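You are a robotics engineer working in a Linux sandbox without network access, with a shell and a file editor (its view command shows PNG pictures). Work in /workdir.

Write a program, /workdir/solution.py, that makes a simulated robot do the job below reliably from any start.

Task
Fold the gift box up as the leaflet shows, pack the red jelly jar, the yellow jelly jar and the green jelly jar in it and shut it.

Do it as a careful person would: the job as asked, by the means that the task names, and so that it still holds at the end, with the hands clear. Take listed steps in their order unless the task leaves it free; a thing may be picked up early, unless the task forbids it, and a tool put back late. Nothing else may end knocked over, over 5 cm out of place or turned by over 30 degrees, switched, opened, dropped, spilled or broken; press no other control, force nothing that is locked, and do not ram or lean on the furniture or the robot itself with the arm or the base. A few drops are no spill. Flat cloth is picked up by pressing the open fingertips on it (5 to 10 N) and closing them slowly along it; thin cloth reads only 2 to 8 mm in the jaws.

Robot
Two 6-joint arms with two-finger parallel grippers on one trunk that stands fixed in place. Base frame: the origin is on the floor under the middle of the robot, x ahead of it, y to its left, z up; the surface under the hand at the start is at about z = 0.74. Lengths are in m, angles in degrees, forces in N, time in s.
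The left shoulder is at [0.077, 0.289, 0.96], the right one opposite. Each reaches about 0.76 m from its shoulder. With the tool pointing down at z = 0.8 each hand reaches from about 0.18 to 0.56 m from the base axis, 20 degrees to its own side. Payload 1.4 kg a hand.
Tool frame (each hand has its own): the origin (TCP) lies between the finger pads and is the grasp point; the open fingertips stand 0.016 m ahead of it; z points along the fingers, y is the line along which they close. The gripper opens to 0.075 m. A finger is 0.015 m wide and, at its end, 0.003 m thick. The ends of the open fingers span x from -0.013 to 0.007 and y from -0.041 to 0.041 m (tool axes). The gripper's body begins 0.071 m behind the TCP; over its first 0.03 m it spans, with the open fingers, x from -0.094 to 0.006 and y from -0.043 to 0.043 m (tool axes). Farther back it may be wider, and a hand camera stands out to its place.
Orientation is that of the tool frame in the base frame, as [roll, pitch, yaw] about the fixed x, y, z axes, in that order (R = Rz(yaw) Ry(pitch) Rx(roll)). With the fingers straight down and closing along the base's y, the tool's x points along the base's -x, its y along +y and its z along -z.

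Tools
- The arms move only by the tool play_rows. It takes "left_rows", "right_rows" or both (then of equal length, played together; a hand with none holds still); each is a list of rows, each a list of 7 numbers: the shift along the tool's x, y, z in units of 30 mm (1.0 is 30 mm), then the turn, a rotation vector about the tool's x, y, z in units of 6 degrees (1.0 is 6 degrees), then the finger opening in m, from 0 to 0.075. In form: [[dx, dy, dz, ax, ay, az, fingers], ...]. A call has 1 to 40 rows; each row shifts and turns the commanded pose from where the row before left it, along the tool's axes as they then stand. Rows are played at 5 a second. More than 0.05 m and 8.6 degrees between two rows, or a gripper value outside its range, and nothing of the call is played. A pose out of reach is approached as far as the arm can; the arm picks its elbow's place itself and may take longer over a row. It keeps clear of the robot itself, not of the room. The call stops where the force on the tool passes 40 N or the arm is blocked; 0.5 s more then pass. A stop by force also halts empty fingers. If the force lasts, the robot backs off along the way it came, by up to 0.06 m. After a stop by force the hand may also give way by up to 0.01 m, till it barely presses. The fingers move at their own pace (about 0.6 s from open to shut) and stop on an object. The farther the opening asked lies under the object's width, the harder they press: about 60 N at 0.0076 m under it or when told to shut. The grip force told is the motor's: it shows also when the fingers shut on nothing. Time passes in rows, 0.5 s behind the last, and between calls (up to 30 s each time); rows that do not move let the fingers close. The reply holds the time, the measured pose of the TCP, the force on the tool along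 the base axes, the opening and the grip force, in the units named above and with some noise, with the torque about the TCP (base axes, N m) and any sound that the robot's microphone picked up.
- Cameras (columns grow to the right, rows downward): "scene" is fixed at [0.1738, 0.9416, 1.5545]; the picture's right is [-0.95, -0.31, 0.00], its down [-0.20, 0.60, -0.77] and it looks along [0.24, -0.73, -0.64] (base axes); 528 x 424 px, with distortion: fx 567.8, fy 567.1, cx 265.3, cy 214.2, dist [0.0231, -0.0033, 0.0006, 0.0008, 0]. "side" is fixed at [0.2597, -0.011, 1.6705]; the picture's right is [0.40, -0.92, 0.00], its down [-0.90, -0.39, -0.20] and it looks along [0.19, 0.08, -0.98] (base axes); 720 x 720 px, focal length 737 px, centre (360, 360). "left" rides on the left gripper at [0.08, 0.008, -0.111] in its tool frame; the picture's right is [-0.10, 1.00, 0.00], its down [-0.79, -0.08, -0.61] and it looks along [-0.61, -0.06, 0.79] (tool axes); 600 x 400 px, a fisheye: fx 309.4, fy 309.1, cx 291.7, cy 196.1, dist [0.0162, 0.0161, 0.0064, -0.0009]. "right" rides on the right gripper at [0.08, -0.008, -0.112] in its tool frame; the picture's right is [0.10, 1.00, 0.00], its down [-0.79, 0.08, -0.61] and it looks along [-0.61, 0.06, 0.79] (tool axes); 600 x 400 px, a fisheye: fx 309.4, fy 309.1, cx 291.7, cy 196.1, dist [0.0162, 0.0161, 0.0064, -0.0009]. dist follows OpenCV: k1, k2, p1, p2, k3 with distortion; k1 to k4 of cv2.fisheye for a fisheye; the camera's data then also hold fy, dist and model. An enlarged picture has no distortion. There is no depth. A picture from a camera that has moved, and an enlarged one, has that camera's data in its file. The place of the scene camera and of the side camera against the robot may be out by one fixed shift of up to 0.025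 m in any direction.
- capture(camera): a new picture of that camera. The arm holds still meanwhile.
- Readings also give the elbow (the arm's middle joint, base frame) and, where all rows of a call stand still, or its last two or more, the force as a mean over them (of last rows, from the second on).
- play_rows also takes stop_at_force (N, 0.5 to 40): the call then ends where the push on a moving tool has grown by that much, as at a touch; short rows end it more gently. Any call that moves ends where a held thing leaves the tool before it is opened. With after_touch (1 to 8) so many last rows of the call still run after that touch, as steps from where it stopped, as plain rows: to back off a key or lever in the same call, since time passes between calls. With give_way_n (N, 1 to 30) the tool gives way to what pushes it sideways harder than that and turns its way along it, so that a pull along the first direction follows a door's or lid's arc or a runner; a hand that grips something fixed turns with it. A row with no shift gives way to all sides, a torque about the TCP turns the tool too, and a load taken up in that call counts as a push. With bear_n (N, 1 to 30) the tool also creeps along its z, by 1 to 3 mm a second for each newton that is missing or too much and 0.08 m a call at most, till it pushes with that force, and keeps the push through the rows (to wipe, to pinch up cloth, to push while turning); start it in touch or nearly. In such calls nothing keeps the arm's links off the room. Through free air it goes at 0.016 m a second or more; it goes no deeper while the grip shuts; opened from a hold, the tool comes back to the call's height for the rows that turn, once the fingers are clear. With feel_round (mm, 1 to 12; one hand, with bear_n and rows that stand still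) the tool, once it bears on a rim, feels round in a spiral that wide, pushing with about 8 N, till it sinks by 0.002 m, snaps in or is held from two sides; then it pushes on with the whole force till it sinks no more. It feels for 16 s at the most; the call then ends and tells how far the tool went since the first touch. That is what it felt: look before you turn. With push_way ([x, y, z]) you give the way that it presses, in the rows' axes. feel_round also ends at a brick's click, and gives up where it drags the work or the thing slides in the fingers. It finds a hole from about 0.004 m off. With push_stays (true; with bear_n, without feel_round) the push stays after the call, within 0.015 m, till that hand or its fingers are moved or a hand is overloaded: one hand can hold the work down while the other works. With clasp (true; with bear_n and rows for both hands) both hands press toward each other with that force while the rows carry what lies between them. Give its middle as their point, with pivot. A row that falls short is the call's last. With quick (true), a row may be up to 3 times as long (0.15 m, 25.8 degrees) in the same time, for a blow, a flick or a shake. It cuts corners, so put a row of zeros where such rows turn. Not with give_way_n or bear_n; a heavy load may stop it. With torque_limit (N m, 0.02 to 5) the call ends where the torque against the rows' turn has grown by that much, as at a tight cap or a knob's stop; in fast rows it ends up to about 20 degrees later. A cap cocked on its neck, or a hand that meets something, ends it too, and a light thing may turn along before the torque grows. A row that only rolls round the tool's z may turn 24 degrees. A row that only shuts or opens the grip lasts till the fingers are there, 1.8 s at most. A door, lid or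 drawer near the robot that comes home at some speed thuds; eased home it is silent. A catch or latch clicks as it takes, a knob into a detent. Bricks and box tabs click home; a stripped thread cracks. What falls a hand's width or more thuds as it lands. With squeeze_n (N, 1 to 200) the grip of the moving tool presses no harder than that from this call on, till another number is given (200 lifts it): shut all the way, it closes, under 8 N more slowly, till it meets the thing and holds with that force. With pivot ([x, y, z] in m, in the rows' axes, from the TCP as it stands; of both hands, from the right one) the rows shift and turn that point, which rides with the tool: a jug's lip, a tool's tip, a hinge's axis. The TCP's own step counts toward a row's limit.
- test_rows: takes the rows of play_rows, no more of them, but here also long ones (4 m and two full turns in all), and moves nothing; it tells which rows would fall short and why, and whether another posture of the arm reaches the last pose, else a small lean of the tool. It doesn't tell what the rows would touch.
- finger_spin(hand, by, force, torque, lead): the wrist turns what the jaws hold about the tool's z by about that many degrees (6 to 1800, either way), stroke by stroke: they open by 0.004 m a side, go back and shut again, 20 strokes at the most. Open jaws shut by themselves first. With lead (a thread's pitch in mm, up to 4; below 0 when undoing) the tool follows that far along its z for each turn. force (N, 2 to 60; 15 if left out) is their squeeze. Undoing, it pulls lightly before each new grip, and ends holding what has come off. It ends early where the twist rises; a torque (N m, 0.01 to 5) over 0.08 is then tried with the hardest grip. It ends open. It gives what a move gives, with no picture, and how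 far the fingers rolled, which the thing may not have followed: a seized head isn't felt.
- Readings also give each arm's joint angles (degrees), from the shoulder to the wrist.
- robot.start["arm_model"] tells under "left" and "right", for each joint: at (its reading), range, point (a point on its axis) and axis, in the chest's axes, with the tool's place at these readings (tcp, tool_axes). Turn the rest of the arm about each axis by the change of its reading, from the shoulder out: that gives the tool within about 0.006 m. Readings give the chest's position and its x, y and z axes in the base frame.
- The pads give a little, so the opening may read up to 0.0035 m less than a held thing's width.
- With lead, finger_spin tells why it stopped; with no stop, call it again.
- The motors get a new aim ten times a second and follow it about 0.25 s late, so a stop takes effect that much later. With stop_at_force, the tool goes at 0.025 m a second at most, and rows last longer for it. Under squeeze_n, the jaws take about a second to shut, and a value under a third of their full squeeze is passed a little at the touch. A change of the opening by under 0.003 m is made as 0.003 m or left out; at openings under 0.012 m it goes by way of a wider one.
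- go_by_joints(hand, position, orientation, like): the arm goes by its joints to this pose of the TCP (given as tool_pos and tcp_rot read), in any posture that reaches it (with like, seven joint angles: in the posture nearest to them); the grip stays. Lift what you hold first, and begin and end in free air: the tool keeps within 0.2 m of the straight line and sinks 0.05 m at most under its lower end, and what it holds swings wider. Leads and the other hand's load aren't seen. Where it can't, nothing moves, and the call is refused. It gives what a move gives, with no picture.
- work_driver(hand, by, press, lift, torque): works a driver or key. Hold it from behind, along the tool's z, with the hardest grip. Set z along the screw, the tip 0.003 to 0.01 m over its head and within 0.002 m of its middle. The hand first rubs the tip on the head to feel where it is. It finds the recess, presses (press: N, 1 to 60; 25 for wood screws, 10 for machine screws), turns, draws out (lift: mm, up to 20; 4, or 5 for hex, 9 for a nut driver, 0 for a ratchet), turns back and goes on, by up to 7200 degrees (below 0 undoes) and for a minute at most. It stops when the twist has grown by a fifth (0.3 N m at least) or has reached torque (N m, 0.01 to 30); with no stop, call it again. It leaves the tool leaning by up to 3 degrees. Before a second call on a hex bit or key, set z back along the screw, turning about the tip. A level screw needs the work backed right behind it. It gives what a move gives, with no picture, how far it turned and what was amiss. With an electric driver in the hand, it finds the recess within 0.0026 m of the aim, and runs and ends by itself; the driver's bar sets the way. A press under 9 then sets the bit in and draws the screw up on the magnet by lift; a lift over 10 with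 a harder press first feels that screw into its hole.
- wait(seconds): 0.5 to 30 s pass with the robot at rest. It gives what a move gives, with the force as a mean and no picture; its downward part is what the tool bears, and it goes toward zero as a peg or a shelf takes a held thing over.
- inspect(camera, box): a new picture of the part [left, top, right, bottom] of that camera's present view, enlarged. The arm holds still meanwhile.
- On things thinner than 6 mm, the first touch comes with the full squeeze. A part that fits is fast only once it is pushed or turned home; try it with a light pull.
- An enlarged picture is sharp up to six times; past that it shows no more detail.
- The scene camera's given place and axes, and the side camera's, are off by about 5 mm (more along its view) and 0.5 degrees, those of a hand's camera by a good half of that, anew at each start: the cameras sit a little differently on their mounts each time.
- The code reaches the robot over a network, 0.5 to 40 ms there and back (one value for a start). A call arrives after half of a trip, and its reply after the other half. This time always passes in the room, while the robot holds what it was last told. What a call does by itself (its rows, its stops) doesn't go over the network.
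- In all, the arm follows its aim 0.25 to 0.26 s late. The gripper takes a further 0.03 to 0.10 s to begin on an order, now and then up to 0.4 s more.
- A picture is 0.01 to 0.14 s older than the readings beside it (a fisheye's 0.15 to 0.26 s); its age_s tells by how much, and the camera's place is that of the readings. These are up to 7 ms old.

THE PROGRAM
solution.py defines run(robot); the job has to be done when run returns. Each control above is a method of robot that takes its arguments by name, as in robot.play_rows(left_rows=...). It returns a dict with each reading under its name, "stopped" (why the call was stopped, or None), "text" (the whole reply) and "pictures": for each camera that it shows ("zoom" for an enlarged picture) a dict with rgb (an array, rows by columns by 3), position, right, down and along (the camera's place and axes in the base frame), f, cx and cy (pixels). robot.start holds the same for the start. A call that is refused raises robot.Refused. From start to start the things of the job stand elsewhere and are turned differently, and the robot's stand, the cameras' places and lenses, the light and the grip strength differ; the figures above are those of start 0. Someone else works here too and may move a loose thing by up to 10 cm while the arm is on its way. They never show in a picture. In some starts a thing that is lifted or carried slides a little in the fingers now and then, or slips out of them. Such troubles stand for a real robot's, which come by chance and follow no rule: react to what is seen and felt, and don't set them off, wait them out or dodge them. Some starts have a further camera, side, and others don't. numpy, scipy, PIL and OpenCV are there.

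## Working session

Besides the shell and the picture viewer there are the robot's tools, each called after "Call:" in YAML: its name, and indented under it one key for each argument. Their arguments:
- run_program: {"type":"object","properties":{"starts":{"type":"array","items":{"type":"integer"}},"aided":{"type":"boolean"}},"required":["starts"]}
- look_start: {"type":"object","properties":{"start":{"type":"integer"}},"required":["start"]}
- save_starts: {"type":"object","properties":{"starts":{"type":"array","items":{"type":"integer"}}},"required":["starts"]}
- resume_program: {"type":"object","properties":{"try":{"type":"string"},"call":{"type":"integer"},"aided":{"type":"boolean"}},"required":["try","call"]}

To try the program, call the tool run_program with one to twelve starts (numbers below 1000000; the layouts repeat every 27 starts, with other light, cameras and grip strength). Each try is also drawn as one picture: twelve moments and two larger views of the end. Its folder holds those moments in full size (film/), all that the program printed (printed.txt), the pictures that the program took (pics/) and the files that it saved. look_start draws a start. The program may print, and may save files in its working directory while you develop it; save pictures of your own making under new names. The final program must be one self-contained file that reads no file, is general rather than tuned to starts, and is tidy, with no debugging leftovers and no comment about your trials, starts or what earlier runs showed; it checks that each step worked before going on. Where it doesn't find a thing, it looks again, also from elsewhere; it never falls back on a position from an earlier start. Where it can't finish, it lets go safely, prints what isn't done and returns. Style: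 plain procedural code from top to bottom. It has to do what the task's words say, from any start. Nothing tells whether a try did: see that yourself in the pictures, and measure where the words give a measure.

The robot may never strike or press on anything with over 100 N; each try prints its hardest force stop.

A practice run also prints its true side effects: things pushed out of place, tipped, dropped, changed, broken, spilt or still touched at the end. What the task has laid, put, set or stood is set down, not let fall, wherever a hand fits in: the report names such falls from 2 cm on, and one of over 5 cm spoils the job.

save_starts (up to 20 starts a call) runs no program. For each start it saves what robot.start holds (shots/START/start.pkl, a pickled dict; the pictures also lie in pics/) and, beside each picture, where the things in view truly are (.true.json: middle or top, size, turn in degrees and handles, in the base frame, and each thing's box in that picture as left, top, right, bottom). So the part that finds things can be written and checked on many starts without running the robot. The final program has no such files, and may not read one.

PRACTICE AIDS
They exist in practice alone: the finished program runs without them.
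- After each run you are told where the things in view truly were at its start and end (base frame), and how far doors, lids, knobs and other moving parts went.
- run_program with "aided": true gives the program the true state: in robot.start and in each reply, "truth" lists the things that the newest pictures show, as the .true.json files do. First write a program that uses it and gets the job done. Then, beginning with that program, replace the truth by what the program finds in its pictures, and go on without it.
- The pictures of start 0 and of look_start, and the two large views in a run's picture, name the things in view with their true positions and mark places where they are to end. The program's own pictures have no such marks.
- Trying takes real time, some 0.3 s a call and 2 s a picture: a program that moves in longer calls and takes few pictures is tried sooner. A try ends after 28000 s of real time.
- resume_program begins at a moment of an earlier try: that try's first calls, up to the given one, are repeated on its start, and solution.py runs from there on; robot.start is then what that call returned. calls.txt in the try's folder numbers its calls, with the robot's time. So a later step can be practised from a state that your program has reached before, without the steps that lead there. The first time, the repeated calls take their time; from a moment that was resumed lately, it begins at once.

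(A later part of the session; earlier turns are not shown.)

```bash
cd /workdir && cat src/c_blank.py src/f_track.py src/h_seejar.py
```

```text
# ---------------------------------------------------------------- the blank
# In mm, from the middle of the base: x along the long walls, y toward the lid, z up from the table.
CARD = 1.6
EAR = [(88.5, 53), (131.4, 53), (135.4, 56.6), (135.4, 91), (110.5, 105.5), (88.5, 107)]
WING = [(82.6, 110.8), (91, 111.8), (99.3, 115.2), (107.6, 120.8), (115.7, 128.4), (124, 139.7),
        (132.4, 152), (132.4, 185.3), (82.6, 203)]
TUCK = [(79.3, 208.7), (79.3, 239), (77.3, 248.5), (73, 254), (66.7, 258.3), (58, 260.2)]


def make_panels():
    """For each panel: its parent, a point and the axis of its crease, and its outline."""
    panels = {
        "base": (None, None, None, [(-90.8, -51), (90.8, -51), (90.8, 51), (-90.8, 51)]),
        "front": ("base", (0, -51), (-1, 0), [(-88.8, -108.3), (88.8, -108.3), (88.8, -51), (-88.8, -51)]),
        "back": ("base", (0, 51), (1, 0), [(-88.8, 51), (88.8, 51), (88.8, 109.1), (-88.8, 109.1)]),
        "lid": ("back", (0, 109.1), (1, 0), [(-83, 109.1), (83, 109.1), (83, 208.7), (-83, 208.7)]),
        "tuck": ("lid", (0, 208.7), (1, 0), TUCK + [(-x, y) for x, y in TUCK[::-1]]),
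    }
    for s, end in ((1, "+"), (-1, "-")):
        for name, parent, crease, outline in (
                ("front ear", "front", 88.5, [(x, -y) for x, y in EAR]),
                ("back ear", "back", 88.5, EAR),
                ("wing", "lid", 82.6, WING),
                ("outer", "base", 90.8, [(90.8, -51.8), (148.8, -51.8), (148.8, 51.8), (90.8, 51.8)]),
                ("top", "outer" + end, 148.8, [(148.8, -48.6), (153.7, -48.4), (153.7, 48.4), (148.8, 48.6)]),
                ("inner", "top" + end, 153.7, [(153.7, -48.4), (210.3, -45.5), (210.3, 45.5), (153.7, 48.4)])):
            panels[name + end] = (parent, (s * crease, 0), (0, -s), [(s * x, y) for x, y in outline])
    return panels


PANELS = make_panels()


def panel_frames(angles):
    """For each panel (R, t): where a point (x, y, height over the card's middle) of the flat blank goes."""
    frames = {"base": (np.eye(3), np.array([0, 0, CARD / 2]))}
    for name, (parent, point, axis, _) in PANELS.items():
        if parent:
            R, t = frames[parent]
            p = np.array([*point, 0.0])
            turned = R @ turn([*axis, 0], angles.get(name, 0))
            frames[name] = turned, t + (R - turned) @ p
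    return frames


def box_axes():
    return turn(UP, S.yaw)


def on_box(x, y, z=0.0):
    """A point of the box (mm) in the robot's frame (m)."""
    return np.array([*S.centre, TABLE]) + box_axes() @ [x, y, z] / 1000


def in_box(place):
    return box_axes().T @ (place - [*S.centre, TABLE]) * 1000


def on_panel(name, point, angles=None):
    """A point of a panel in the robot's frame, and the panel's axes, with some crease angles replaced."""
    R, t = panel_frames({**S.angle, **(angles or {})})[name]
    return on_box(*(R @ point + t)), box_axes() @ R


# ---------------------------------------------------------------- seeing the box
def make_edges(step=5.0):
    """Points along all edges and creases (panel, x, y, direction), and the lines that bound each panel."""
    points, fences = [], []
    for index, (_, crease, axis, outline) in enumerate(PANELS.values()):
        corners, fence = np.array(outline), []
        for a, b in zip(corners, np.roll(corners, -1, 0)):
            length = np.linalg.norm(b - a)
            along = (b - a) / length
            out = along[::-1] * [1, -1]
            out *= np.sign(out @ (a - corners.mean(0)))
            fence.append([*out, out @ a + 0.7])
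            if crease is None or abs(((a + b) / 2 - crease) @ np.abs(axis[::-1])) > 1:
                count = max(1, round(length / step))
                points += [[index, *(a + (b - a) * (i + 0.5) / count), *along] for i in range(count)]
        fences.append(np.array(fence))
    return np.array(points), fences


EDGES, FENCES = make_edges()


def box_frames(centre, yaw, angles):
    """The axes and origins (m, robot's frame) of all panels."""
    axes, origins = map(np.array, zip(*panel_frames(angles).values()))
    return turn(UP, yaw) @ axes, origins @ turn(UP, yaw).T / 1000 + [*centre, TABLE]


def edge_points(frames, edges):
    axes, origins = (f[edges[:, 0].astype(int)] for f in frames)
    return origins + (axes[:, :, 0] * edges[:, 1:2] + axes[:, :, 1] * edges[:, 2:3]) / 1000


def first_hit(frames, eye, points):
    """For the rays from the eye through the points: the first panel met (-1: none) and at what share of the way."""
    panel, share = np.full(len(points), -1), np.full(len(points), np.inf)
    for index, (axes, origin, fence) in enumerate(zip(*frames, FENCES)):
        start, rays = (eye - origin) @ axes * 1000, (points - eye) @ axes * 1000
        way = -start[2] / (rays[:, 2] + 1e-9)
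        hit = (fence[:, :2] @ (start[:2] + way[:, None] * rays[:, :2]).T < fence[:, 2:]).all(0) & (way > 0) & (way < share)
        panel[hit], share[hit] = index, way[hit]
    return panel, share


def visible_edges(view, frames, edges=EDGES):
    """The edge points that a view shows, their tangents, and on which side the card is (0: on both)."""
    eye, points, normals = view["position"], edge_points(frames, edges), frames[0][:, :, 2]
    axes = frames[0][edges[:, 0].astype(int)]
    tangents = axes[:, :, 0] * edges[:, 3:4] + axes[:, :, 1] * edges[:, 4:5]
    panel, share = first_hit(frames, eye, points)
    aside = np.cross(points - eye, tangents)
    size = np.linalg.norm(aside, axis=1)
    keep = (share > 1) | (np.abs(((points - frames[1][panel]) * normals[panel]).sum(1)) < 0.0013)
    keep &= size > 0.3 * np.linalg.norm(points - eye, axis=1)
    edges, points, tangents, aside = edges[keep], points[keep], tangents[keep], aside[keep] / size[keep, None]
    (a, b), shares = np.reshape(first_hit(frames, eye, np.vstack([points + 0.0025 * aside, points - 0.0025 * aside])), (2, 2, -1))
    a, b = a.astype(int), b.astype(int)
    sides = (a >= 0) * 1.0 - (b >= 0)
    apart = np.abs(((frames[1][a] - frames[1][b]) * normals[a]).sum(1)) > 0.008
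    keep = (sides != 0) | (a >= 0) & (apart | (np.abs((normals[a] * normals[b]).sum(1)) < 0.87))
    return edges[keep], tangents[keep], sides[keep]


def search_pose(views, half_x, half_y, swing):
    """Put the box where its outline stands out best, within a rectangle and a turn of where it is thought to be."""
    step = max(0.004, max(half_x, half_y) / 16)
    shifts, best = grid(half_x, half_y, step), (-np.inf,)
    for yaw in S.yaw + np.linspace(-swing, swing, 1 + 2 * round(swing / (500 * step))):
        frames, score = box_frames(S.centre, yaw, S.angle), 0
        for view in views:
            edges, tangents, sides = visible_edges(view, frames, EDGES[::3])
            rim = sides != 0
            width = max(2, round(step * view["f"] / np.linalg.norm(view["position"] - on_box(0, 0))))
            score += contrast(view, "card", edge_points(frames, edges[rim]), tangents[rim], sides[rim], shifts, width)
        best = max(best, (score.max(), yaw, score.argmax()))
    S.centre, S.yaw = S.centre + shifts[best[2], :2], wrap(best[1])
    if step > 0.006:
        search_pose(views, 1.5 * step, 1.5 * step, 750 * step)


def fit_box(views, folds=()):
    """Refine the box's place and the named crease angles."""
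    def frames_at(x):
        return box_frames(S.centre + x[:2], S.yaw + x[2], {**S.angle, **{n: S.angle[n] + a for n, a in zip(folds, x[3:])}})

    def edges_at(x):
        found = [(view, *visible_edges(view, frames_at(x))) for view in views]
        return [(view, lambda x, e=edges: edge_points(frames_at(x), e), *rest) for view, edges, *rest in found]

    x = snap(edges_at, np.r_[0.006, 0.006, 3, [4] * len(folds)])[0]
    S.centre, S.yaw = S.centre + x[:2], wrap(S.yaw + x[2])
    S.angle.update({n: S.angle[n] + a for n, a in zip(folds, x[3:])})


def support(views, angles):
    """For each edge point in view of the box with these crease angles: how well it is borne out, if it is on the
    outline, and its weight, which it shares with the points that crowd it in the picture."""
    frames, found, rim, weight = box_frames(S.centre, S.yaw, angles), [], [], []
    for view in views:
        edges, tangents, sides = visible_edges(view, frames)
        pixels, normals, seen = across(view, edge_points(frames, edges), tangents)
        offsets, strength = evidence(view, "card", pixels[seen], normals[seen], sides[seen], 4)
        found.append((strength * np.exp(-(offsets / 4) ** 2)).max(1))
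        rim.append(sides[seen] != 0)
        weight.append(1 / np.exp(-cdist(pixels[seen], pixels[seen], "sqeuclidean") / 30).sum(1))
    return np.concatenate(found), np.concatenate(rim), np.concatenate(weight)


def agreement(views, angles):
    found, rim, weight = support(views, angles)
    return weight @ (found - np.where(rim, 0.45, 0.25))


def outline_share(views):
    """The share of the box's outline that the views bear out."""
    found, rim, _ = support(views, S.angle)
    return (found[rim] > 0.35).sum() / max(rim.sum(), 100)


def track(views, shift, swing, folds):
    """Find the box in the views. folds gives for each crease that may have changed (expected, lowest, highest)."""
    S.angle.update({name: expected for name, (expected, _, _) in folds.items()})
    search_pose(views, shift, shift, swing)
    fit_box(views)
    for name in (n for n in PANELS if n in folds):
        expected, lowest, highest = folds[name]
        S.angle[name] = max(np.arange(lowest, highest + 1, 3.0),
                            key=lambda a: agreement(views, {**S.angle, name: a}) - min(abs(a - expected) / 25, 1))
    fit_box(views, list(folds))
    return outline_share(views)


def nearby(*names, by=12):
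    return {n: (S.angle[n], S.angle[n] - by, S.angle[n] + by) for n in names}


def box_state():
    return S.centre, S.yaw, dict(S.angle)


def set_box(state):
    S.centre, S.yaw = state[:2]
    S.angle.update(state[2])


def locate(views, shift, swing, folds):
    """Find the box where a step should have left it, or else wherever and however it is; gives the share seen."""
    before, results = box_state(), []
    loose = {**nearby(*(n for n in ("front", "back", "lid", "tuck") if S.angle["back"] > 20), by=24), **folds}
    between = [{n: (S.angle[n] + t * (a - S.angle[n]), low, high) for n, (a, low, high) in loose.items()}
               for t in (1, 0.5, 0)]
    for search in [(shift, swing, folds)] + [(0.12, 45, guess) for guess in between] + [(0.25, 180, loose)]:
        set_box(before)
        results.append((track(views, *search), box_state()))
        if results[-1][0] > 0.85:
            break
    share, state = max(results, key=lambda result: result[0])
    set_box(state if share > 0.4 else before)
    return share


def watch(toward=60):
    """Take both hands out to where their cameras see the box from either side."""
    target = np.array([*np.clip(on_box(0, 25)[:2], [0.38, -0.05], [0.48, 0.15]), TABLE + 0.04])
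    play({h: [aloft(h), viewpoint(h, target, -SIDE[h] * toward, 25, 0.4, WIDE)] for h in HANDS},
         step=0.04, hold=SETTLE, squeeze_n=200)
    views = [wrist_view(h) for h in HANDS]
    park(*HANDS)
    return views


def look(shift=0.015, swing=6, folds={}):
    """See where the box is and how it is folded; if it isn't made out, look again from elsewhere."""
    for toward in (60, 40, 80):
        if locate(watch(toward), shift, swing, folds) > 0.65:
            return
    raise Trouble("the box cannot be made out")

# ---------------------------------------------------------------- seeing the jars
JAR = 0.02
STANDING = TABLE + JAR + 0.0015
CIRCLE = np.stack([np.cos(np.arange(36) * np.pi / 18), np.sin(np.arange(36) * np.pi / 18), np.zeros(36)], 1)
SWEEP = [np.array([x, y, TABLE]) for x, y in
         ((0.5, -0.17), (0.33, -0.17), (0.65, -0.08), (0.58, -0.3), (0.45, 0.03), (0.58, 0.2), (0.38, 0.3))]


def tinted(view, colour):
    """The view with a channel that shows one jar's colour, by how far it lies from the colours of table and card."""
    warm, pale = view["warm"], view["pale"]
    tint = {"red": 0.4 * (warm - 0.1 - np.maximum(1.3 * pale, 0.6 * pale)),
            "yellow": np.minimum(0.6 * (pale - 0.12 - 0.7 * warm), 2 * warm),
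            "green": np.minimum(-1.2 * (warm + 0.02), 0.42 * (0.6 * np.maximum(pale, 0) - warm - 0.06))}[colour]
    return {**view, "jar": np.clip(tint, 0, 0.2)}


def jar_outline(view, middle):
    """Points of a standing jar's outline and of its lid's near edge in a view, their tangents and their inner sides."""
    eye = view["position"] - middle
    facing = CIRCLE @ eye > JAR
    points, tangents = [], []
    for end in (1, -1):
        rim = facing != (end * eye[2] > JAR)
        points += list(JAR * (CIRCLE[rim] + end * UP))
        tangents += list(np.cross(UP, CIRCLE[rim]))
    for i in np.flatnonzero(facing != np.roll(facing, 1)):
        points += [JAR * (CIRCLE[i] + h * UP) for h in np.linspace(-0.85, 0.85, 7)]
        tangents += [UP] * 7
    points, tangents = middle + np.array(points), np.array(tangents)
    pixels, normals, _ = across(view, points, tangents)
    sides, lid = np.sign(((project(view, middle)[0] - pixels) * normals).sum(1)), CIRCLE[facing]
    return (np.vstack([points, middle + JAR * (lid + UP)]), np.vstack([tangents, np.cross(UP, lid)]),
            np.r_[sides, np.zeros(len(lid))])


def fit_jar(view, middle):
    """Refine the place of a jar's middle; gives it and the share of the outline that is seen."""
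    def edges_at(x):
        points, tangents, sides = jar_outline(view, middle + x)
        return [(view, lambda y: points + y - x, tangents, sides)]

    x, _, share = snap(edges_at, np.array([0.01, 0.01, 0.004]), "jar", reach=14, play_px=1.0)
    return middle + x, share


def spot_jar(view, colour, around, half):
    """Where the middle of a jar stands within half of a place, or None."""
    view, places = tinted(view, colour), np.array([*around[:2], STANDING]) + grid(half, half, 0.005)
    probes = np.vstack([0.014 * CIRCLE[::6] + 0.018 * UP, 0.014 * CIRCLE[3::6] + 0.004 * UP,
                        0.012 * CIRCLE[::9] - 0.012 * UP, 0.045 * CIRCLE[::6]])
    pixels, depth = project(view, places[:, None] + probes)
    tint = read(cv2.blur(view["jar"], (3, 3)), pixels) * in_picture(view, pixels, depth)
    on, off = tint[:, :-6], tint[:, -6:]
    score = (on.mean(1) - off.mean(1)) * ((on > 0.14).sum(1) > 2)
    if score.max() < 0.045:
        return None
    best = places[score.argmax()]
    away = turn(UP, bearing(best - view["position"]))[:, 0]
    middle, share = max((fit_jar(view, best + d * away) for d in np.linspace(-0.018, 0.018, 5)), key=lambda fit: fit[1])
    return middle if share > 0.33 else None


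def look_at(hand, place, distance=0.33):
    """A view of a place on the table from one hand's camera."""
    shoulder = S.arm[hand].point[0] * [1, 1, 0] + place * UP
    toward, far = bearing(place - shoulder), np.clip(apart(place, shoulder), 0.33, 0.75)
    target, tilt = shoulder + far * turn(UP, toward)[:, 0], np.interp(far, [0.3, 0.45, 0.75], [0, 18, 33])
    play({hand: [aloft(hand), viewpoint(hand, target, toward, tilt, distance, WIDE)]}, step=0.04, hold=SETTLE)
    return wrist_view(hand)


def find_jar(colour, guess=None):
    """Look for a jar where it is thought to be, then all over the table, till it is seen from close by."""
    for place in ([] if guess is None else [guess]) + SWEEP:
        for _ in range(3):
            hand = "right" if place[1] < 0.15 else "left"
            aimed, place = place, spot_jar(look_at(hand, place), colour, place, 0.25)
            if hand == "left":
                park(hand)
            if place is None:
                break
            if apart(place, aimed) < 0.04:
                S.jars[colour] = place
                return
    raise Trouble("the %s jar was not found" % colour)
```

```bash
cd /workdir && cat src/m_sides.py src/n_jars.py src/o_lid.py
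```

```text
# ---------------------------------------------------------------- the ears and the side walls
# The way round each upright flap: at its angles, the push, the y of the point pushed and the hand's stance.
FRONT_EAR_WAY = [(0, 1.4, -83, 0, 38, 0), (166, 1.4, -83, 0, 38, 0)]
BACK_EAR_START = [(0, 2.6, 78, -3, 50, 72), (72, 2.2, 73, 14, 65, 82)]
BACK_EAR_WAY = [(30, 1.6, 85, 26, 61, -15), (90, 1.4, 78, 22, 55, -22), (165, 1.4, 71, 38, 41, -26)]
WING_WAY = [(0, 1.8, 172, 10, 56, 0), (45, 1.8, 172, 17, 56, -3), (105, 1.8, 162, 26, 55, -8), (168, 1.8, 162, 30, 55, -10)]


def fold_flap(hand, flap, x, way, hold):
    """Push an upright flap round, far past where it is to stay, and let it spring back."""
    out, x, (angles, *columns) = END[hand] * box_axes()[:, 0], END[hand] * x, zip(*way)

    def at(angle, pushed):
        newtons, y, *pose = (np.interp(angle, angles, column) for column in columns)
        return pushing(hand, stance(hand, *pose), flap, x, y, {flap: angle}, newtons * pushed)

    top, R = angles[-1], stance(hand, *way[0][3:])
    place = on_panel(flap, [x, way[0][2], -20], {flap: min(S.angle[flap], angles[0])})[0]
    play({hand: [via(hand, place + 0.08 * out + 0.07 * UP, R), via(hand, place + 0.04 * out + 0.015 * UP, R)]}, hold=SETTLE)
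    learn_sag(hand)
    play({hand: [via(hand, place, R)]}, step=0.02)
    play({hand: [at(a, True) for a in (*range(angles[0], top - 5, 15), top)]}, step=0.011, hold=hold)
    S.angle[flap] = 0.55 * (top - 14)
    play({hand: [at(a, False) for a in np.arange(top - 15, S.angle[flap], -20)]}, step=0.015)
    withdraw(hand, 0.1, 0.03 * out)


def fold_ears(hand):
    """With the other hand holding the box, fold in the ears at this hand's end, the front one last."""
    front, back = "front ear" + MARK[hand], "back ear" + MARK[hand]
    hold_front(OTHER[hand])
    if S.angle[back] < 22:
        fold_flap(hand, back, 123, BACK_EAR_START, 3)
    if S.angle[back] < EAR_IN:
        fold_flap(hand, back, 123, BACK_EAR_WAY, 10)
    fold_flap(hand, front, 120.5, FRONT_EAR_WAY, 10)
    release_front(OTHER[hand])
    look(shift=0.015, folds={front: (88, -46, 115), back: (88, -46, 115), "back": (76, 55, 100),
                             **nearby("front", "wing" + MARK[hand], by=18)})


def ears_in(hand):
    return min(S.angle["front ear" + MARK[hand]], S.angle["back ear" + MARK[hand]]) > EAR_IN


def straighten_back():
    """Push the back wall upright again from behind the lid's wing."""
    hold_front("right")
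    R, start = stance("left", 10, 40, 0), S.angle["back"] - 10

    def at(angle, x=108):
        return via("left", on_panel("back", [-x, 169, -7], {"back": angle})[0], R)

    play({"left": [at(start, 175), at(start)]})
    play({"left": [at(a) for a in np.linspace(start, 97, 5)]}, step=0.01, hold=5)
    play({"left": [at(80), at(70), at(70, 175)]}, step=0.02)
    release_front("right")
    look(shift=0.015, folds={"back": (85, 55, 100), **nearby("front", "lid")})


def astride(hand, inward):
    """Tool axes with the fingers either side of this hand's side wall, their tips swung inward by some degrees."""
    return box_axes() @ turn([0, END[hand], 0], inward) @ lean(90, 35 - 0.3 * inward, 90)


def raise_flat_side(hand, spot, axes):
    """While the other hand tips the box a little, get under the flat side wall and stand it up."""
    e, holder, R, outer = END[hand], OTHER[hand], astride(hand, 50), "outer" + MARK[hand]

    def tipped(degrees):
        pivot, Q = np.array([-e * 90.8, 0, 0]), turn([0, -e, 0], degrees)
        return aim(holder, on_box(*(pivot + Q @ (spot - pivot))) + 0.0006 * degrees * UP, box_axes() @ Q @ axes,
                   push=-2 * UP * (degrees == 0))

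    def at(angle):
        return pushing(hand, R, outer, e * np.interp(angle, [10, 70], [198, 188]), -4, {outer: angle}, 1)

    point = corner(R, -UP)
    play({holder: [tipped(3.5)]}, step=0.01)
    hover({hand: (on_box(e * 226, -4, 2), R, point)})
    play({hand: [aim(hand, on_box(e * x, -4, 4), R, point=point) for x in (226, 198)]}, step=0.01)
    play({hand: [at(8)], holder: [tipped(0)]}, step=0.01)
    play({hand: [at(a) for a in (20, 32, 44, 56, 68, 80, 90)]}, step=0.02)


def raise_curled_side(hand, curl):
    """Stand up a side wall that has sprung open with the lower finger, the upper one reaching over its curl."""
    e, R, outer = END[hand], astride(hand, 50), "outer" + MARK[hand]
    gap, out = np.interp(curl, [55, 100], [0.015, 0.05]), e * box_axes()[:, 0]

    def at(angle, off=0.0):
        place, Q = on_panel(outer, [e * 130, -4, -CARD / 2], {outer: angle})
        return via(hand, place + off * (out + UP / 2), R, gap, Q[:, 2] * (off == 0), finger(R, gap + 0.003, -out))

    start = S.angle[outer]
    play({hand: [at(start, 0.09), at(start, 0.025)]}, hold=SETTLE, squeeze_n=200)
    learn_sag(hand)
    play({hand: [at(a) for a in np.linspace(start, 90, 5)]}, step=0.01)


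def roll_side(hand):
    """Raise the outer wall at this hand's end, roll the inner wall over the ears and press its tab home."""
    e, (outer, top, inner) = END[hand], (name + MARK[hand] for name in ("outer", "top", "inner"))

    def at(angle):
        R, first = astride(hand, np.interp(angle, [0, 95], [50, 0])), min(0.8 * angle, 88)
        place, Q = on_panel(inner, [e * np.interp(angle, [70, 170], [188, 200]), -4, -CARD / 2],
                            {outer: 90, top: first, inner: angle - first})
        gap = np.interp(angle, [10, 75], [0, 1]) * (np.interp(angle, [100, 130], [102, 97]) - e * in_box(place)[0]) / 1000
        return aim(hand, place, R, gap, 2 * Q[:, 2], finger(R, gap + 0.003, e * box_axes()[:, 0]))

    held, curl, clicks = hold_front(OTHER[hand]), S.angle[top] + S.angle[inner], S.clicks
    if curl < 55:
        raise_flat_side(hand, *held)
    else:
        raise_curled_side(hand, curl)
    play({hand: [at(a) for a in range(10 if curl < 55 else 130, 171, 10)]}, step=0.005, squeeze_n=200)
    clinch(hand, clicks)
    play({hand: [via(hand, on_box(e * 170, -40, 150), stance(hand, 0, 38, 0), 0.03)]})
    release_front(OTHER[hand])
    span = (90, 90, 90) if S.clicks > clicks else (90, 0, 100)
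    look(shift=0.015, folds={outer: (90, 0, 95), top: span, inner: span, **nearby("front", "back")})


def clinch(hand, clicks):
    """Squeeze a rolled wall together and draw it down; if its tab doesn't click, press on its top with the palm."""
    R, x = astride(hand, 0), END[hand] * 88
    grip(hand, 0, hold=7, squeeze_n=35)
    grip(hand, 0, squeeze_n=11)
    for newtons, z in ((17, 9), (22, 6)):
        if S.clicks == clicks:
            play({hand: [aim(hand, on_box(x, -4, z), R, 0, -newtons * UP)]}, step=0.004, hold=2)
    play({hand: [aim(hand, where(hand)[0], R)]}, step=0.01)
    if S.clicks == clicks:
        R = box_axes() @ lean(90, 49, 90)
        grip(hand, 0.013)
        play({hand: [aim(hand, on_box(x, -33, 69), R, 0.013, point=PALM)]}, step=0.008)
        grip(hand, 0, hold=5, squeeze_n=4)
        play({hand: [aim(hand, on_box(x, -33, 59), R, 0, -26 * UP, PALM)]}, step=0.004, hold=3)
        play({hand: [aim(hand, on_box(x, -33, 66), R, point=PALM)]}, step=0.01)
    grip(hand, 0.03, squeeze_n=200)
    withdraw(hand, 0.08)


def side_done(hand):
    return S.angle["outer" + MARK[hand]] > 82 and S.angle["top" + MARK[hand]] + S.angle["inner" + MARK[hand]] > 160


def lean_lid_back():
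    """Bend the lid backward, out of the way of the jars."""
    hold_front("left")
    R = stance("right", 60, 45, 60)

    def at(angle, off=0.0, newtons=0.0):
        place, Q = on_panel("lid", [45, 200, CARD / 2 + off], {"lid": angle})
        return aim("right", place, R, 0, -newtons * Q[:, 2], corner(R, -Q[:, 2]))

    start = max(S.angle["lid"], -5)
    play({"right": [at(start, 40), at(start, 5)]})
    play({"right": [at(a, 0, 1.3) for a in np.linspace(start, -50, 6)]}, step=0.015, hold=10)
    play({"right": [at(-35), at(-15), at(0), at(0, 40)]}, step=0.02)
    release_front("left")
    look(shift=0.015, folds={"lid": (-20, -45, 20), **nearby("tuck")})

# ---------------------------------------------------------------- handling the jars
JAR_GAP = 0.064
PACKING_LEAN = 30
LEANS = (30, 20, 38, 45, 52, 56, 60, 64)
STORE = [np.array([x, y, STANDING]) for x, y in ((0.515, -0.185), (0.592, -0.118), (0.58, -0.185))]


def other_jars(colour):
    return [place for c, place in S.jars.items() if c != colour]


def obstacles(colour):
    """The middles of the other jars, and places that fill the box once its walls stand."""
    filling = [on_box(x, y) for x in range(-72, 73, 24) for y in (-32, 32)] if S.angle["front"] > 45 else []
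    return other_jars(colour) + filling


def jar_point(R):
    """Tool point of a held jar's middle; leaning far, the hand grips higher to keep its camera off the table."""
    tilt = np.degrees(np.arccos(-R[2, 2]))
    return -np.interp(tilt, [56, 64], [0.01, 0.021]) * R[2] + [0, 0, np.interp(tilt, [50, 64], [0, 0.008])]


def at_jar(hand, middle, R, height=0.0, gap=0.0):
    return via(hand, middle + height * UP, R, gap, point=jar_point(R))


def jar_axes(hand, colour, middle, tilt, gap=JAR_GAP):
    """Tool axes with a given lean that reach a jar's place and keep fingers and camera off other things, or None."""
    best, radial = (-np.inf, None), bearing(middle - S.arm[hand].point[0])
    card = edge_points(box_frames(S.centre, S.yaw, S.angle), EDGES)
    for off in (0, 15, -15, 30, -30, 45, -45, 60, -60, 80, -80):
        R, room = lean(radial + off, tilt, radial + off), 0.01
        lens = middle + R @ (LENS - jar_point(R))
        for other in obstacles(colour):
            ahead, aside, _ = np.abs((other - middle) @ turn(UP, radial + off))
            room = min(room, np.hypot(max(ahead - 0.02, 0), aside - gap / 2 - 0.003) - JAR - 0.006)
            if lens[2] < TABLE + 0.075 and apart(lens, other) < 0.055:
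                room = -np.inf
        if (np.linalg.norm((card - lens)[:, :2], axis=1) < 0.04)[card[:, 2] > max(lens[2] - 0.04, TABLE + 0.03)].any():
            room = -np.inf
        if room > best[0] + 0.001 and reaches(hand, middle, R, jar_point(R)):
            best = room, R
    return best[1]


def holds_jar(hand):
    return 0.034 < opening(hand) < 0.047


def hover_over_jar(hand, colour, tilt):
    """Take a last look at a jar from just above; gives the axes to grasp it with, or None if it isn't there."""
    guess, R = S.jars[colour], jar_axes(hand, colour, S.jars[colour], tilt)
    play({hand: [at_jar(hand, guess - 0.04 * R[:, 2], R, height, JAR_GAP) for height in (0.1, -0.058 * R[2, 2])]},
         step=0.04, hold=SETTLE, squeeze_n=200)
    learn_sag(hand)
    seen = spot_jar(wrist_view(hand), colour, guess, 0.04)
    if seen is None:
        find_jar(colour, guess)
        return None
    S.jars[colour] = seen
    return R if apart(seen, guess) < 0.008 else None


def take_jar(hand, colour, R):
    middle = S.jars[colour]
    play({hand: [at_jar(hand, middle, R, height, JAR_GAP) for height in (0.045, 0.02, 0)]}, step=0.015)
    if where(hand, jar_point(R))[0][2] > middle[2] + 0.008:
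        raise Trouble("the fingers did not get down round the %s jar" % colour)
    grip(hand, 0, hold=6, squeeze_n=40)
    if not holds_jar(hand):
        raise Trouble("the %s hand missed the %s jar" % (hand, colour))
    S.carried = hand, colour, R
    play({hand: [at_jar(hand, middle, R, height) for height in (0.03, 0.06)]}, step=0.02)


def set_jar_down(hand, colour, middle, R):
    """Lower the held jar on to a place, let go and rise clear of it."""
    play({hand: [at_jar(hand, middle, R, 0.024)]}, step=0.02, hold=SETTLE)
    if not holds_jar(hand):
        raise Trouble("the %s jar slipped out of the hand" % colour)
    learn_sag(hand)
    play({hand: [at_jar(hand, middle, R, -0.001)]}, step=0.008, hold=1)
    gap = opening(hand) + 0.008
    grip(hand, gap)
    S.carried, S.jars[colour] = None, middle
    play({hand: [at_jar(hand, middle, R, height, gap) for height in (0.035, 0.07)]}, step=0.02)


def at_hand(colour, place):
    return jar_axes("right", colour, place, PACKING_LEAN) is not None


def in_the_way(colour):
    place = S.jars[colour]
    stored = min(apart(place, spot) for spot in STORE)
    return stored > 0.012 and (stored < 0.075 or place[0] < 0.505 or apart(place, TURNING_PLACE) < 0.268
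                               or not at_hand(colour, place))


def free_places(hand, colour):
    """Where a hand may stand a jar, the nearest first: in the store, or within reach of the right hand."""
    places = STORE if hand == "right" else np.array([0.5, 0, STANDING]) + grid(0.1, 0.15, 0.025)
    for place in sorted(places, key=lambda p: apart(p, S.jars[colour])):
        if (off_blank(place) > 0.03 or hand == "left" and on_card(place)) and at_hand(colour, place) \
                and min(apart(place, other) for other in obstacles(colour)) > 0.052:
            yield place


def moves_for(colour):
    """The ways (lean, hand, place) to stand a jar out of the way; the left hand takes only what the right cannot."""
    hand = "right" if apart(S.jars[colour], S.arm["right"].point[0]) < 0.69 or S.jars[colour][1] < 0.05 else "left"
    for tilt in LEANS:
        if jar_axes(hand, colour, S.jars[colour], tilt) is not None:
            yield from ((tilt, hand, place) for place in free_places(hand, colour)
                        if jar_axes(hand, colour, place, tilt, 0.05) is not None)


def next_move():
    """The jar to move next, with lean, hand and place; far jars go first, as the others would be in their way."""
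    moves = [(c, *move) for c in filter(in_the_way, COLOURS) for move in islice(moves_for(c), 1)]
    return min(moves, key=lambda move: (-max(move[1], 40), apart(S.jars[move[0]], move[3])), default=None)


def store_jar():
    """Stand one jar where it is clear of the folding."""
    colour, tilt, hand, place = next_move()
    R = hover_over_jar(hand, colour, tilt)
    if R is not None:
        take_jar(hand, colour, R)
        R = jar_axes(hand, colour, place, tilt, 0.05)
        play({hand: [at_jar(hand, place, R, 0.06)]})
        set_jar_down(hand, colour, place, R)
    if hand == "left":
        park(hand)


def packed(colour):
    x, y, _ = in_box(S.jars[colour])
    return abs(x) < 80 and abs(y) < 42


def free_slot(colour):
    """The leftmost place in the box that has room for a jar, or else the roomiest."""
    slots = [on_box(x, -2, CARD + 21) for x in range(-48, 57, 2)]
    return max(slots, key=lambda slot: min(0.046, *(apart(slot, other) for other in other_jars(colour))))


def pack_jar(colour):
    """Carry a jar in over the box's right end, stand it there and see that it stands."""
    R, gate = stance("right", 0, PACKING_LEAN, 0), on_box(210, -25, 100)
    play({"right": [at_jar("right", gate, R, 0.04, JAR_GAP)]}, step=0.04)
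    if not at_hand(colour, S.jars[colour]):
        raise Trouble("the %s jar stands out of reach" % colour)
    axes = hover_over_jar("right", colour, PACKING_LEAN)
    if axes is None:
        return
    slot = free_slot(colour)
    x = in_box(slot)[0]
    take_jar("right", colour, axes)
    play({"right": [at_jar("right", p, R) for p in (gate, on_box(x + 60, -20, 100), on_box(x, -6, 95))]})
    set_jar_down("right", colour, slot, R)
    play({"right": [at_jar("right", on_box(x + 30, -15, 110), R, 0, JAR_GAP)]}, hold=SETTLE)
    seen = spot_jar(wrist_view("right"), colour, slot, 0.03)
    play({"right": [at_jar("right", gate, R, 0.01, JAR_GAP)]})
    if seen is None:
        find_jar(colour, slot)

# ---------------------------------------------------------------- the lid
def tuck_grip(hand, angles=None):
    """Place and axes at which a hand holds the tuck by its faces, from its own end."""
    e, slant = END[hand], np.radians(28)
    place, Q = on_panel("tuck", [e * 55, 235, 0], angles)
    z, x = Q @ [-e * np.cos(slant), -np.sin(slant), 0], Q @ [e * np.sin(slant), -np.cos(slant), 0]
    return place, np.stack([x, np.cross(z, x), z], 1)


def hold_tuck(hand):
    place, R = tuck_grip(hand)
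    play({hand: [via(hand, place - d * R[:, 2], R, 0.04) for d in (0.1, 0.045)]}, hold=SETTLE)
    learn_sag(hand)
    play({hand: [via(hand, place - d * R[:, 2], R, 0.04) for d in (0.02, 0)]}, step=0.015)
    grip(hand, 0, hold=5, squeeze_n=40)
    if not 0.0005 < opening(hand) < 0.004:
        raise Trouble("the %s hand missed the tuck" % hand)


def release_tuck(hand):
    grip(hand, 0.035)
    withdraw(hand, 0.1)


def fold_wing(hand):
    wing = "wing" + MARK[hand]
    hold_tuck(OTHER[hand])
    fold_flap(hand, wing, 118, WING_WAY, 20)
    release_tuck(OTHER[hand])
    look(shift=0.015, folds={wing: (96, -20, 120), **nearby("lid", "tuck")})


def bend_tuck():
    hold_tuck("right")
    lid, tuck = S.angle["lid"], S.angle["tuck"]

    def at(lid, tuck):
        return via("right", *tuck_grip("right", {"lid": lid, "tuck": tuck}))

    play({"right": [at(lid + (-15 - lid) * t, tuck + (92 - tuck) * t) for t in np.linspace(0, 1, 8)[1:]]},
         step=0.02, hold=3)
    play({"right": [at(-15, a) for a in (75, 60, 45)]}, step=0.02)
    release_tuck("right")
    look(shift=0.015, folds={"tuck": (42, 0, 70), "lid": (-12, -35, 15)})


def fork(tilt, gap, facing):
    """Axes of the right hand astride the lid's top crease, and the lower corner of one fingertip."""
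    R = turn(box_axes()[:, 0], tilt) @ stance("right", 0, 28, 0)
    return R, finger(R, gap + 0.001, facing * box_axes()[:, 1]) + corner(R, -UP) * [1, 0, 0]


def on_tuck(lid, tuck, tilt, gap, newtons=0.0, off=(0, 0, 0)):
    """Waypoint at which the near finger bears on the tuck and pushes it toward the lid's hinge."""
    (R, point), angles = fork(tilt, gap, 1), {"lid": lid, "tuck": tuck}
    place = on_panel("tuck", [40, np.interp(lid, [0, 15], [249.5, 245]), -CARD / 2], angles)[0] + box_axes() @ off
    return via("right", place, R, gap, -newtons * on_panel("lid", TCP, angles)[1][:, 1], point)


def on_lid(lid, tilt, gap, newtons):
    """Waypoint at which the far finger bears on the lid."""
    R, point = fork(tilt, gap, -1)
    place, Q = on_panel("lid", [40, 172, -CARD / 2], {"lid": lid})
    return aim("right", place, R, gap, newtons * Q[:, 2], point)


def shut_lid():
    """Push the tuck down, pinch it under the lid, guide it in behind the front wall and press the lid home."""
    lid, tuck = S.angle["lid"], S.angle["tuck"]
    play({"right": [on_tuck(lid, tuck, 10, 0.07, 0, off)
                    for off in ((0.1, 0.02, 0.05), (0, 0.02, 0.04), (0, 0.012, 0.008))]}, hold=SETTLE, squeeze_n=200)
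    learn_sag("right")
    stations = [(8, 56, 5, 0.07, 1), (12, 66, 2, 0.07, 1.5), (15, 78, -1, 0.07, 2), (17, 90, -4, 0.065, 2.5),
                (19, 102, -7, 0.06, 3), (21, 112, -9, 0.055, 3.5), (22, 114, -10, 0.046, 3)]
    way = [on_tuck(lid, tuck, 10, 0.07), on_tuck(lid + 10, tuck + 5, 8, 0.07, 0.5)]
    play({"right": way + [on_tuck(*s) for s in stations if sum(s[:2]) > lid + tuck + 20]}, step=0.006)
    play({"right": [on_tuck(22, 114, -10, 0.036, 2)]}, step=0.004, hold=4, squeeze_n=8)
    play({"right": [on_tuck(a, 114, a - 32, 0.036) for a in (32, 42, 52, 58, 64)]}, step=0.008, hold=2)
    play({"right": [on_lid(66, 26, 0.04, 1), on_lid(68, 18, 0.046, 2), on_lid(70, 8, 0.056, 2)]}, step=0.005, squeeze_n=200)
    play({"right": [on_lid(a, 0, 0.065, 3) for a in (72, 78, 84, 90)] + [on_lid(90, 0, 0.065, 8)]},
         step=0.006, hold=30)
    move("right", goal_pose("right")[0] + 0.07 * UP)
    look(shift=0.015, folds={"lid": (90, 0, 93), "tuck": (90, 30, 100)})


def lid_shut():
    return S.angle["lid"] > 85
```

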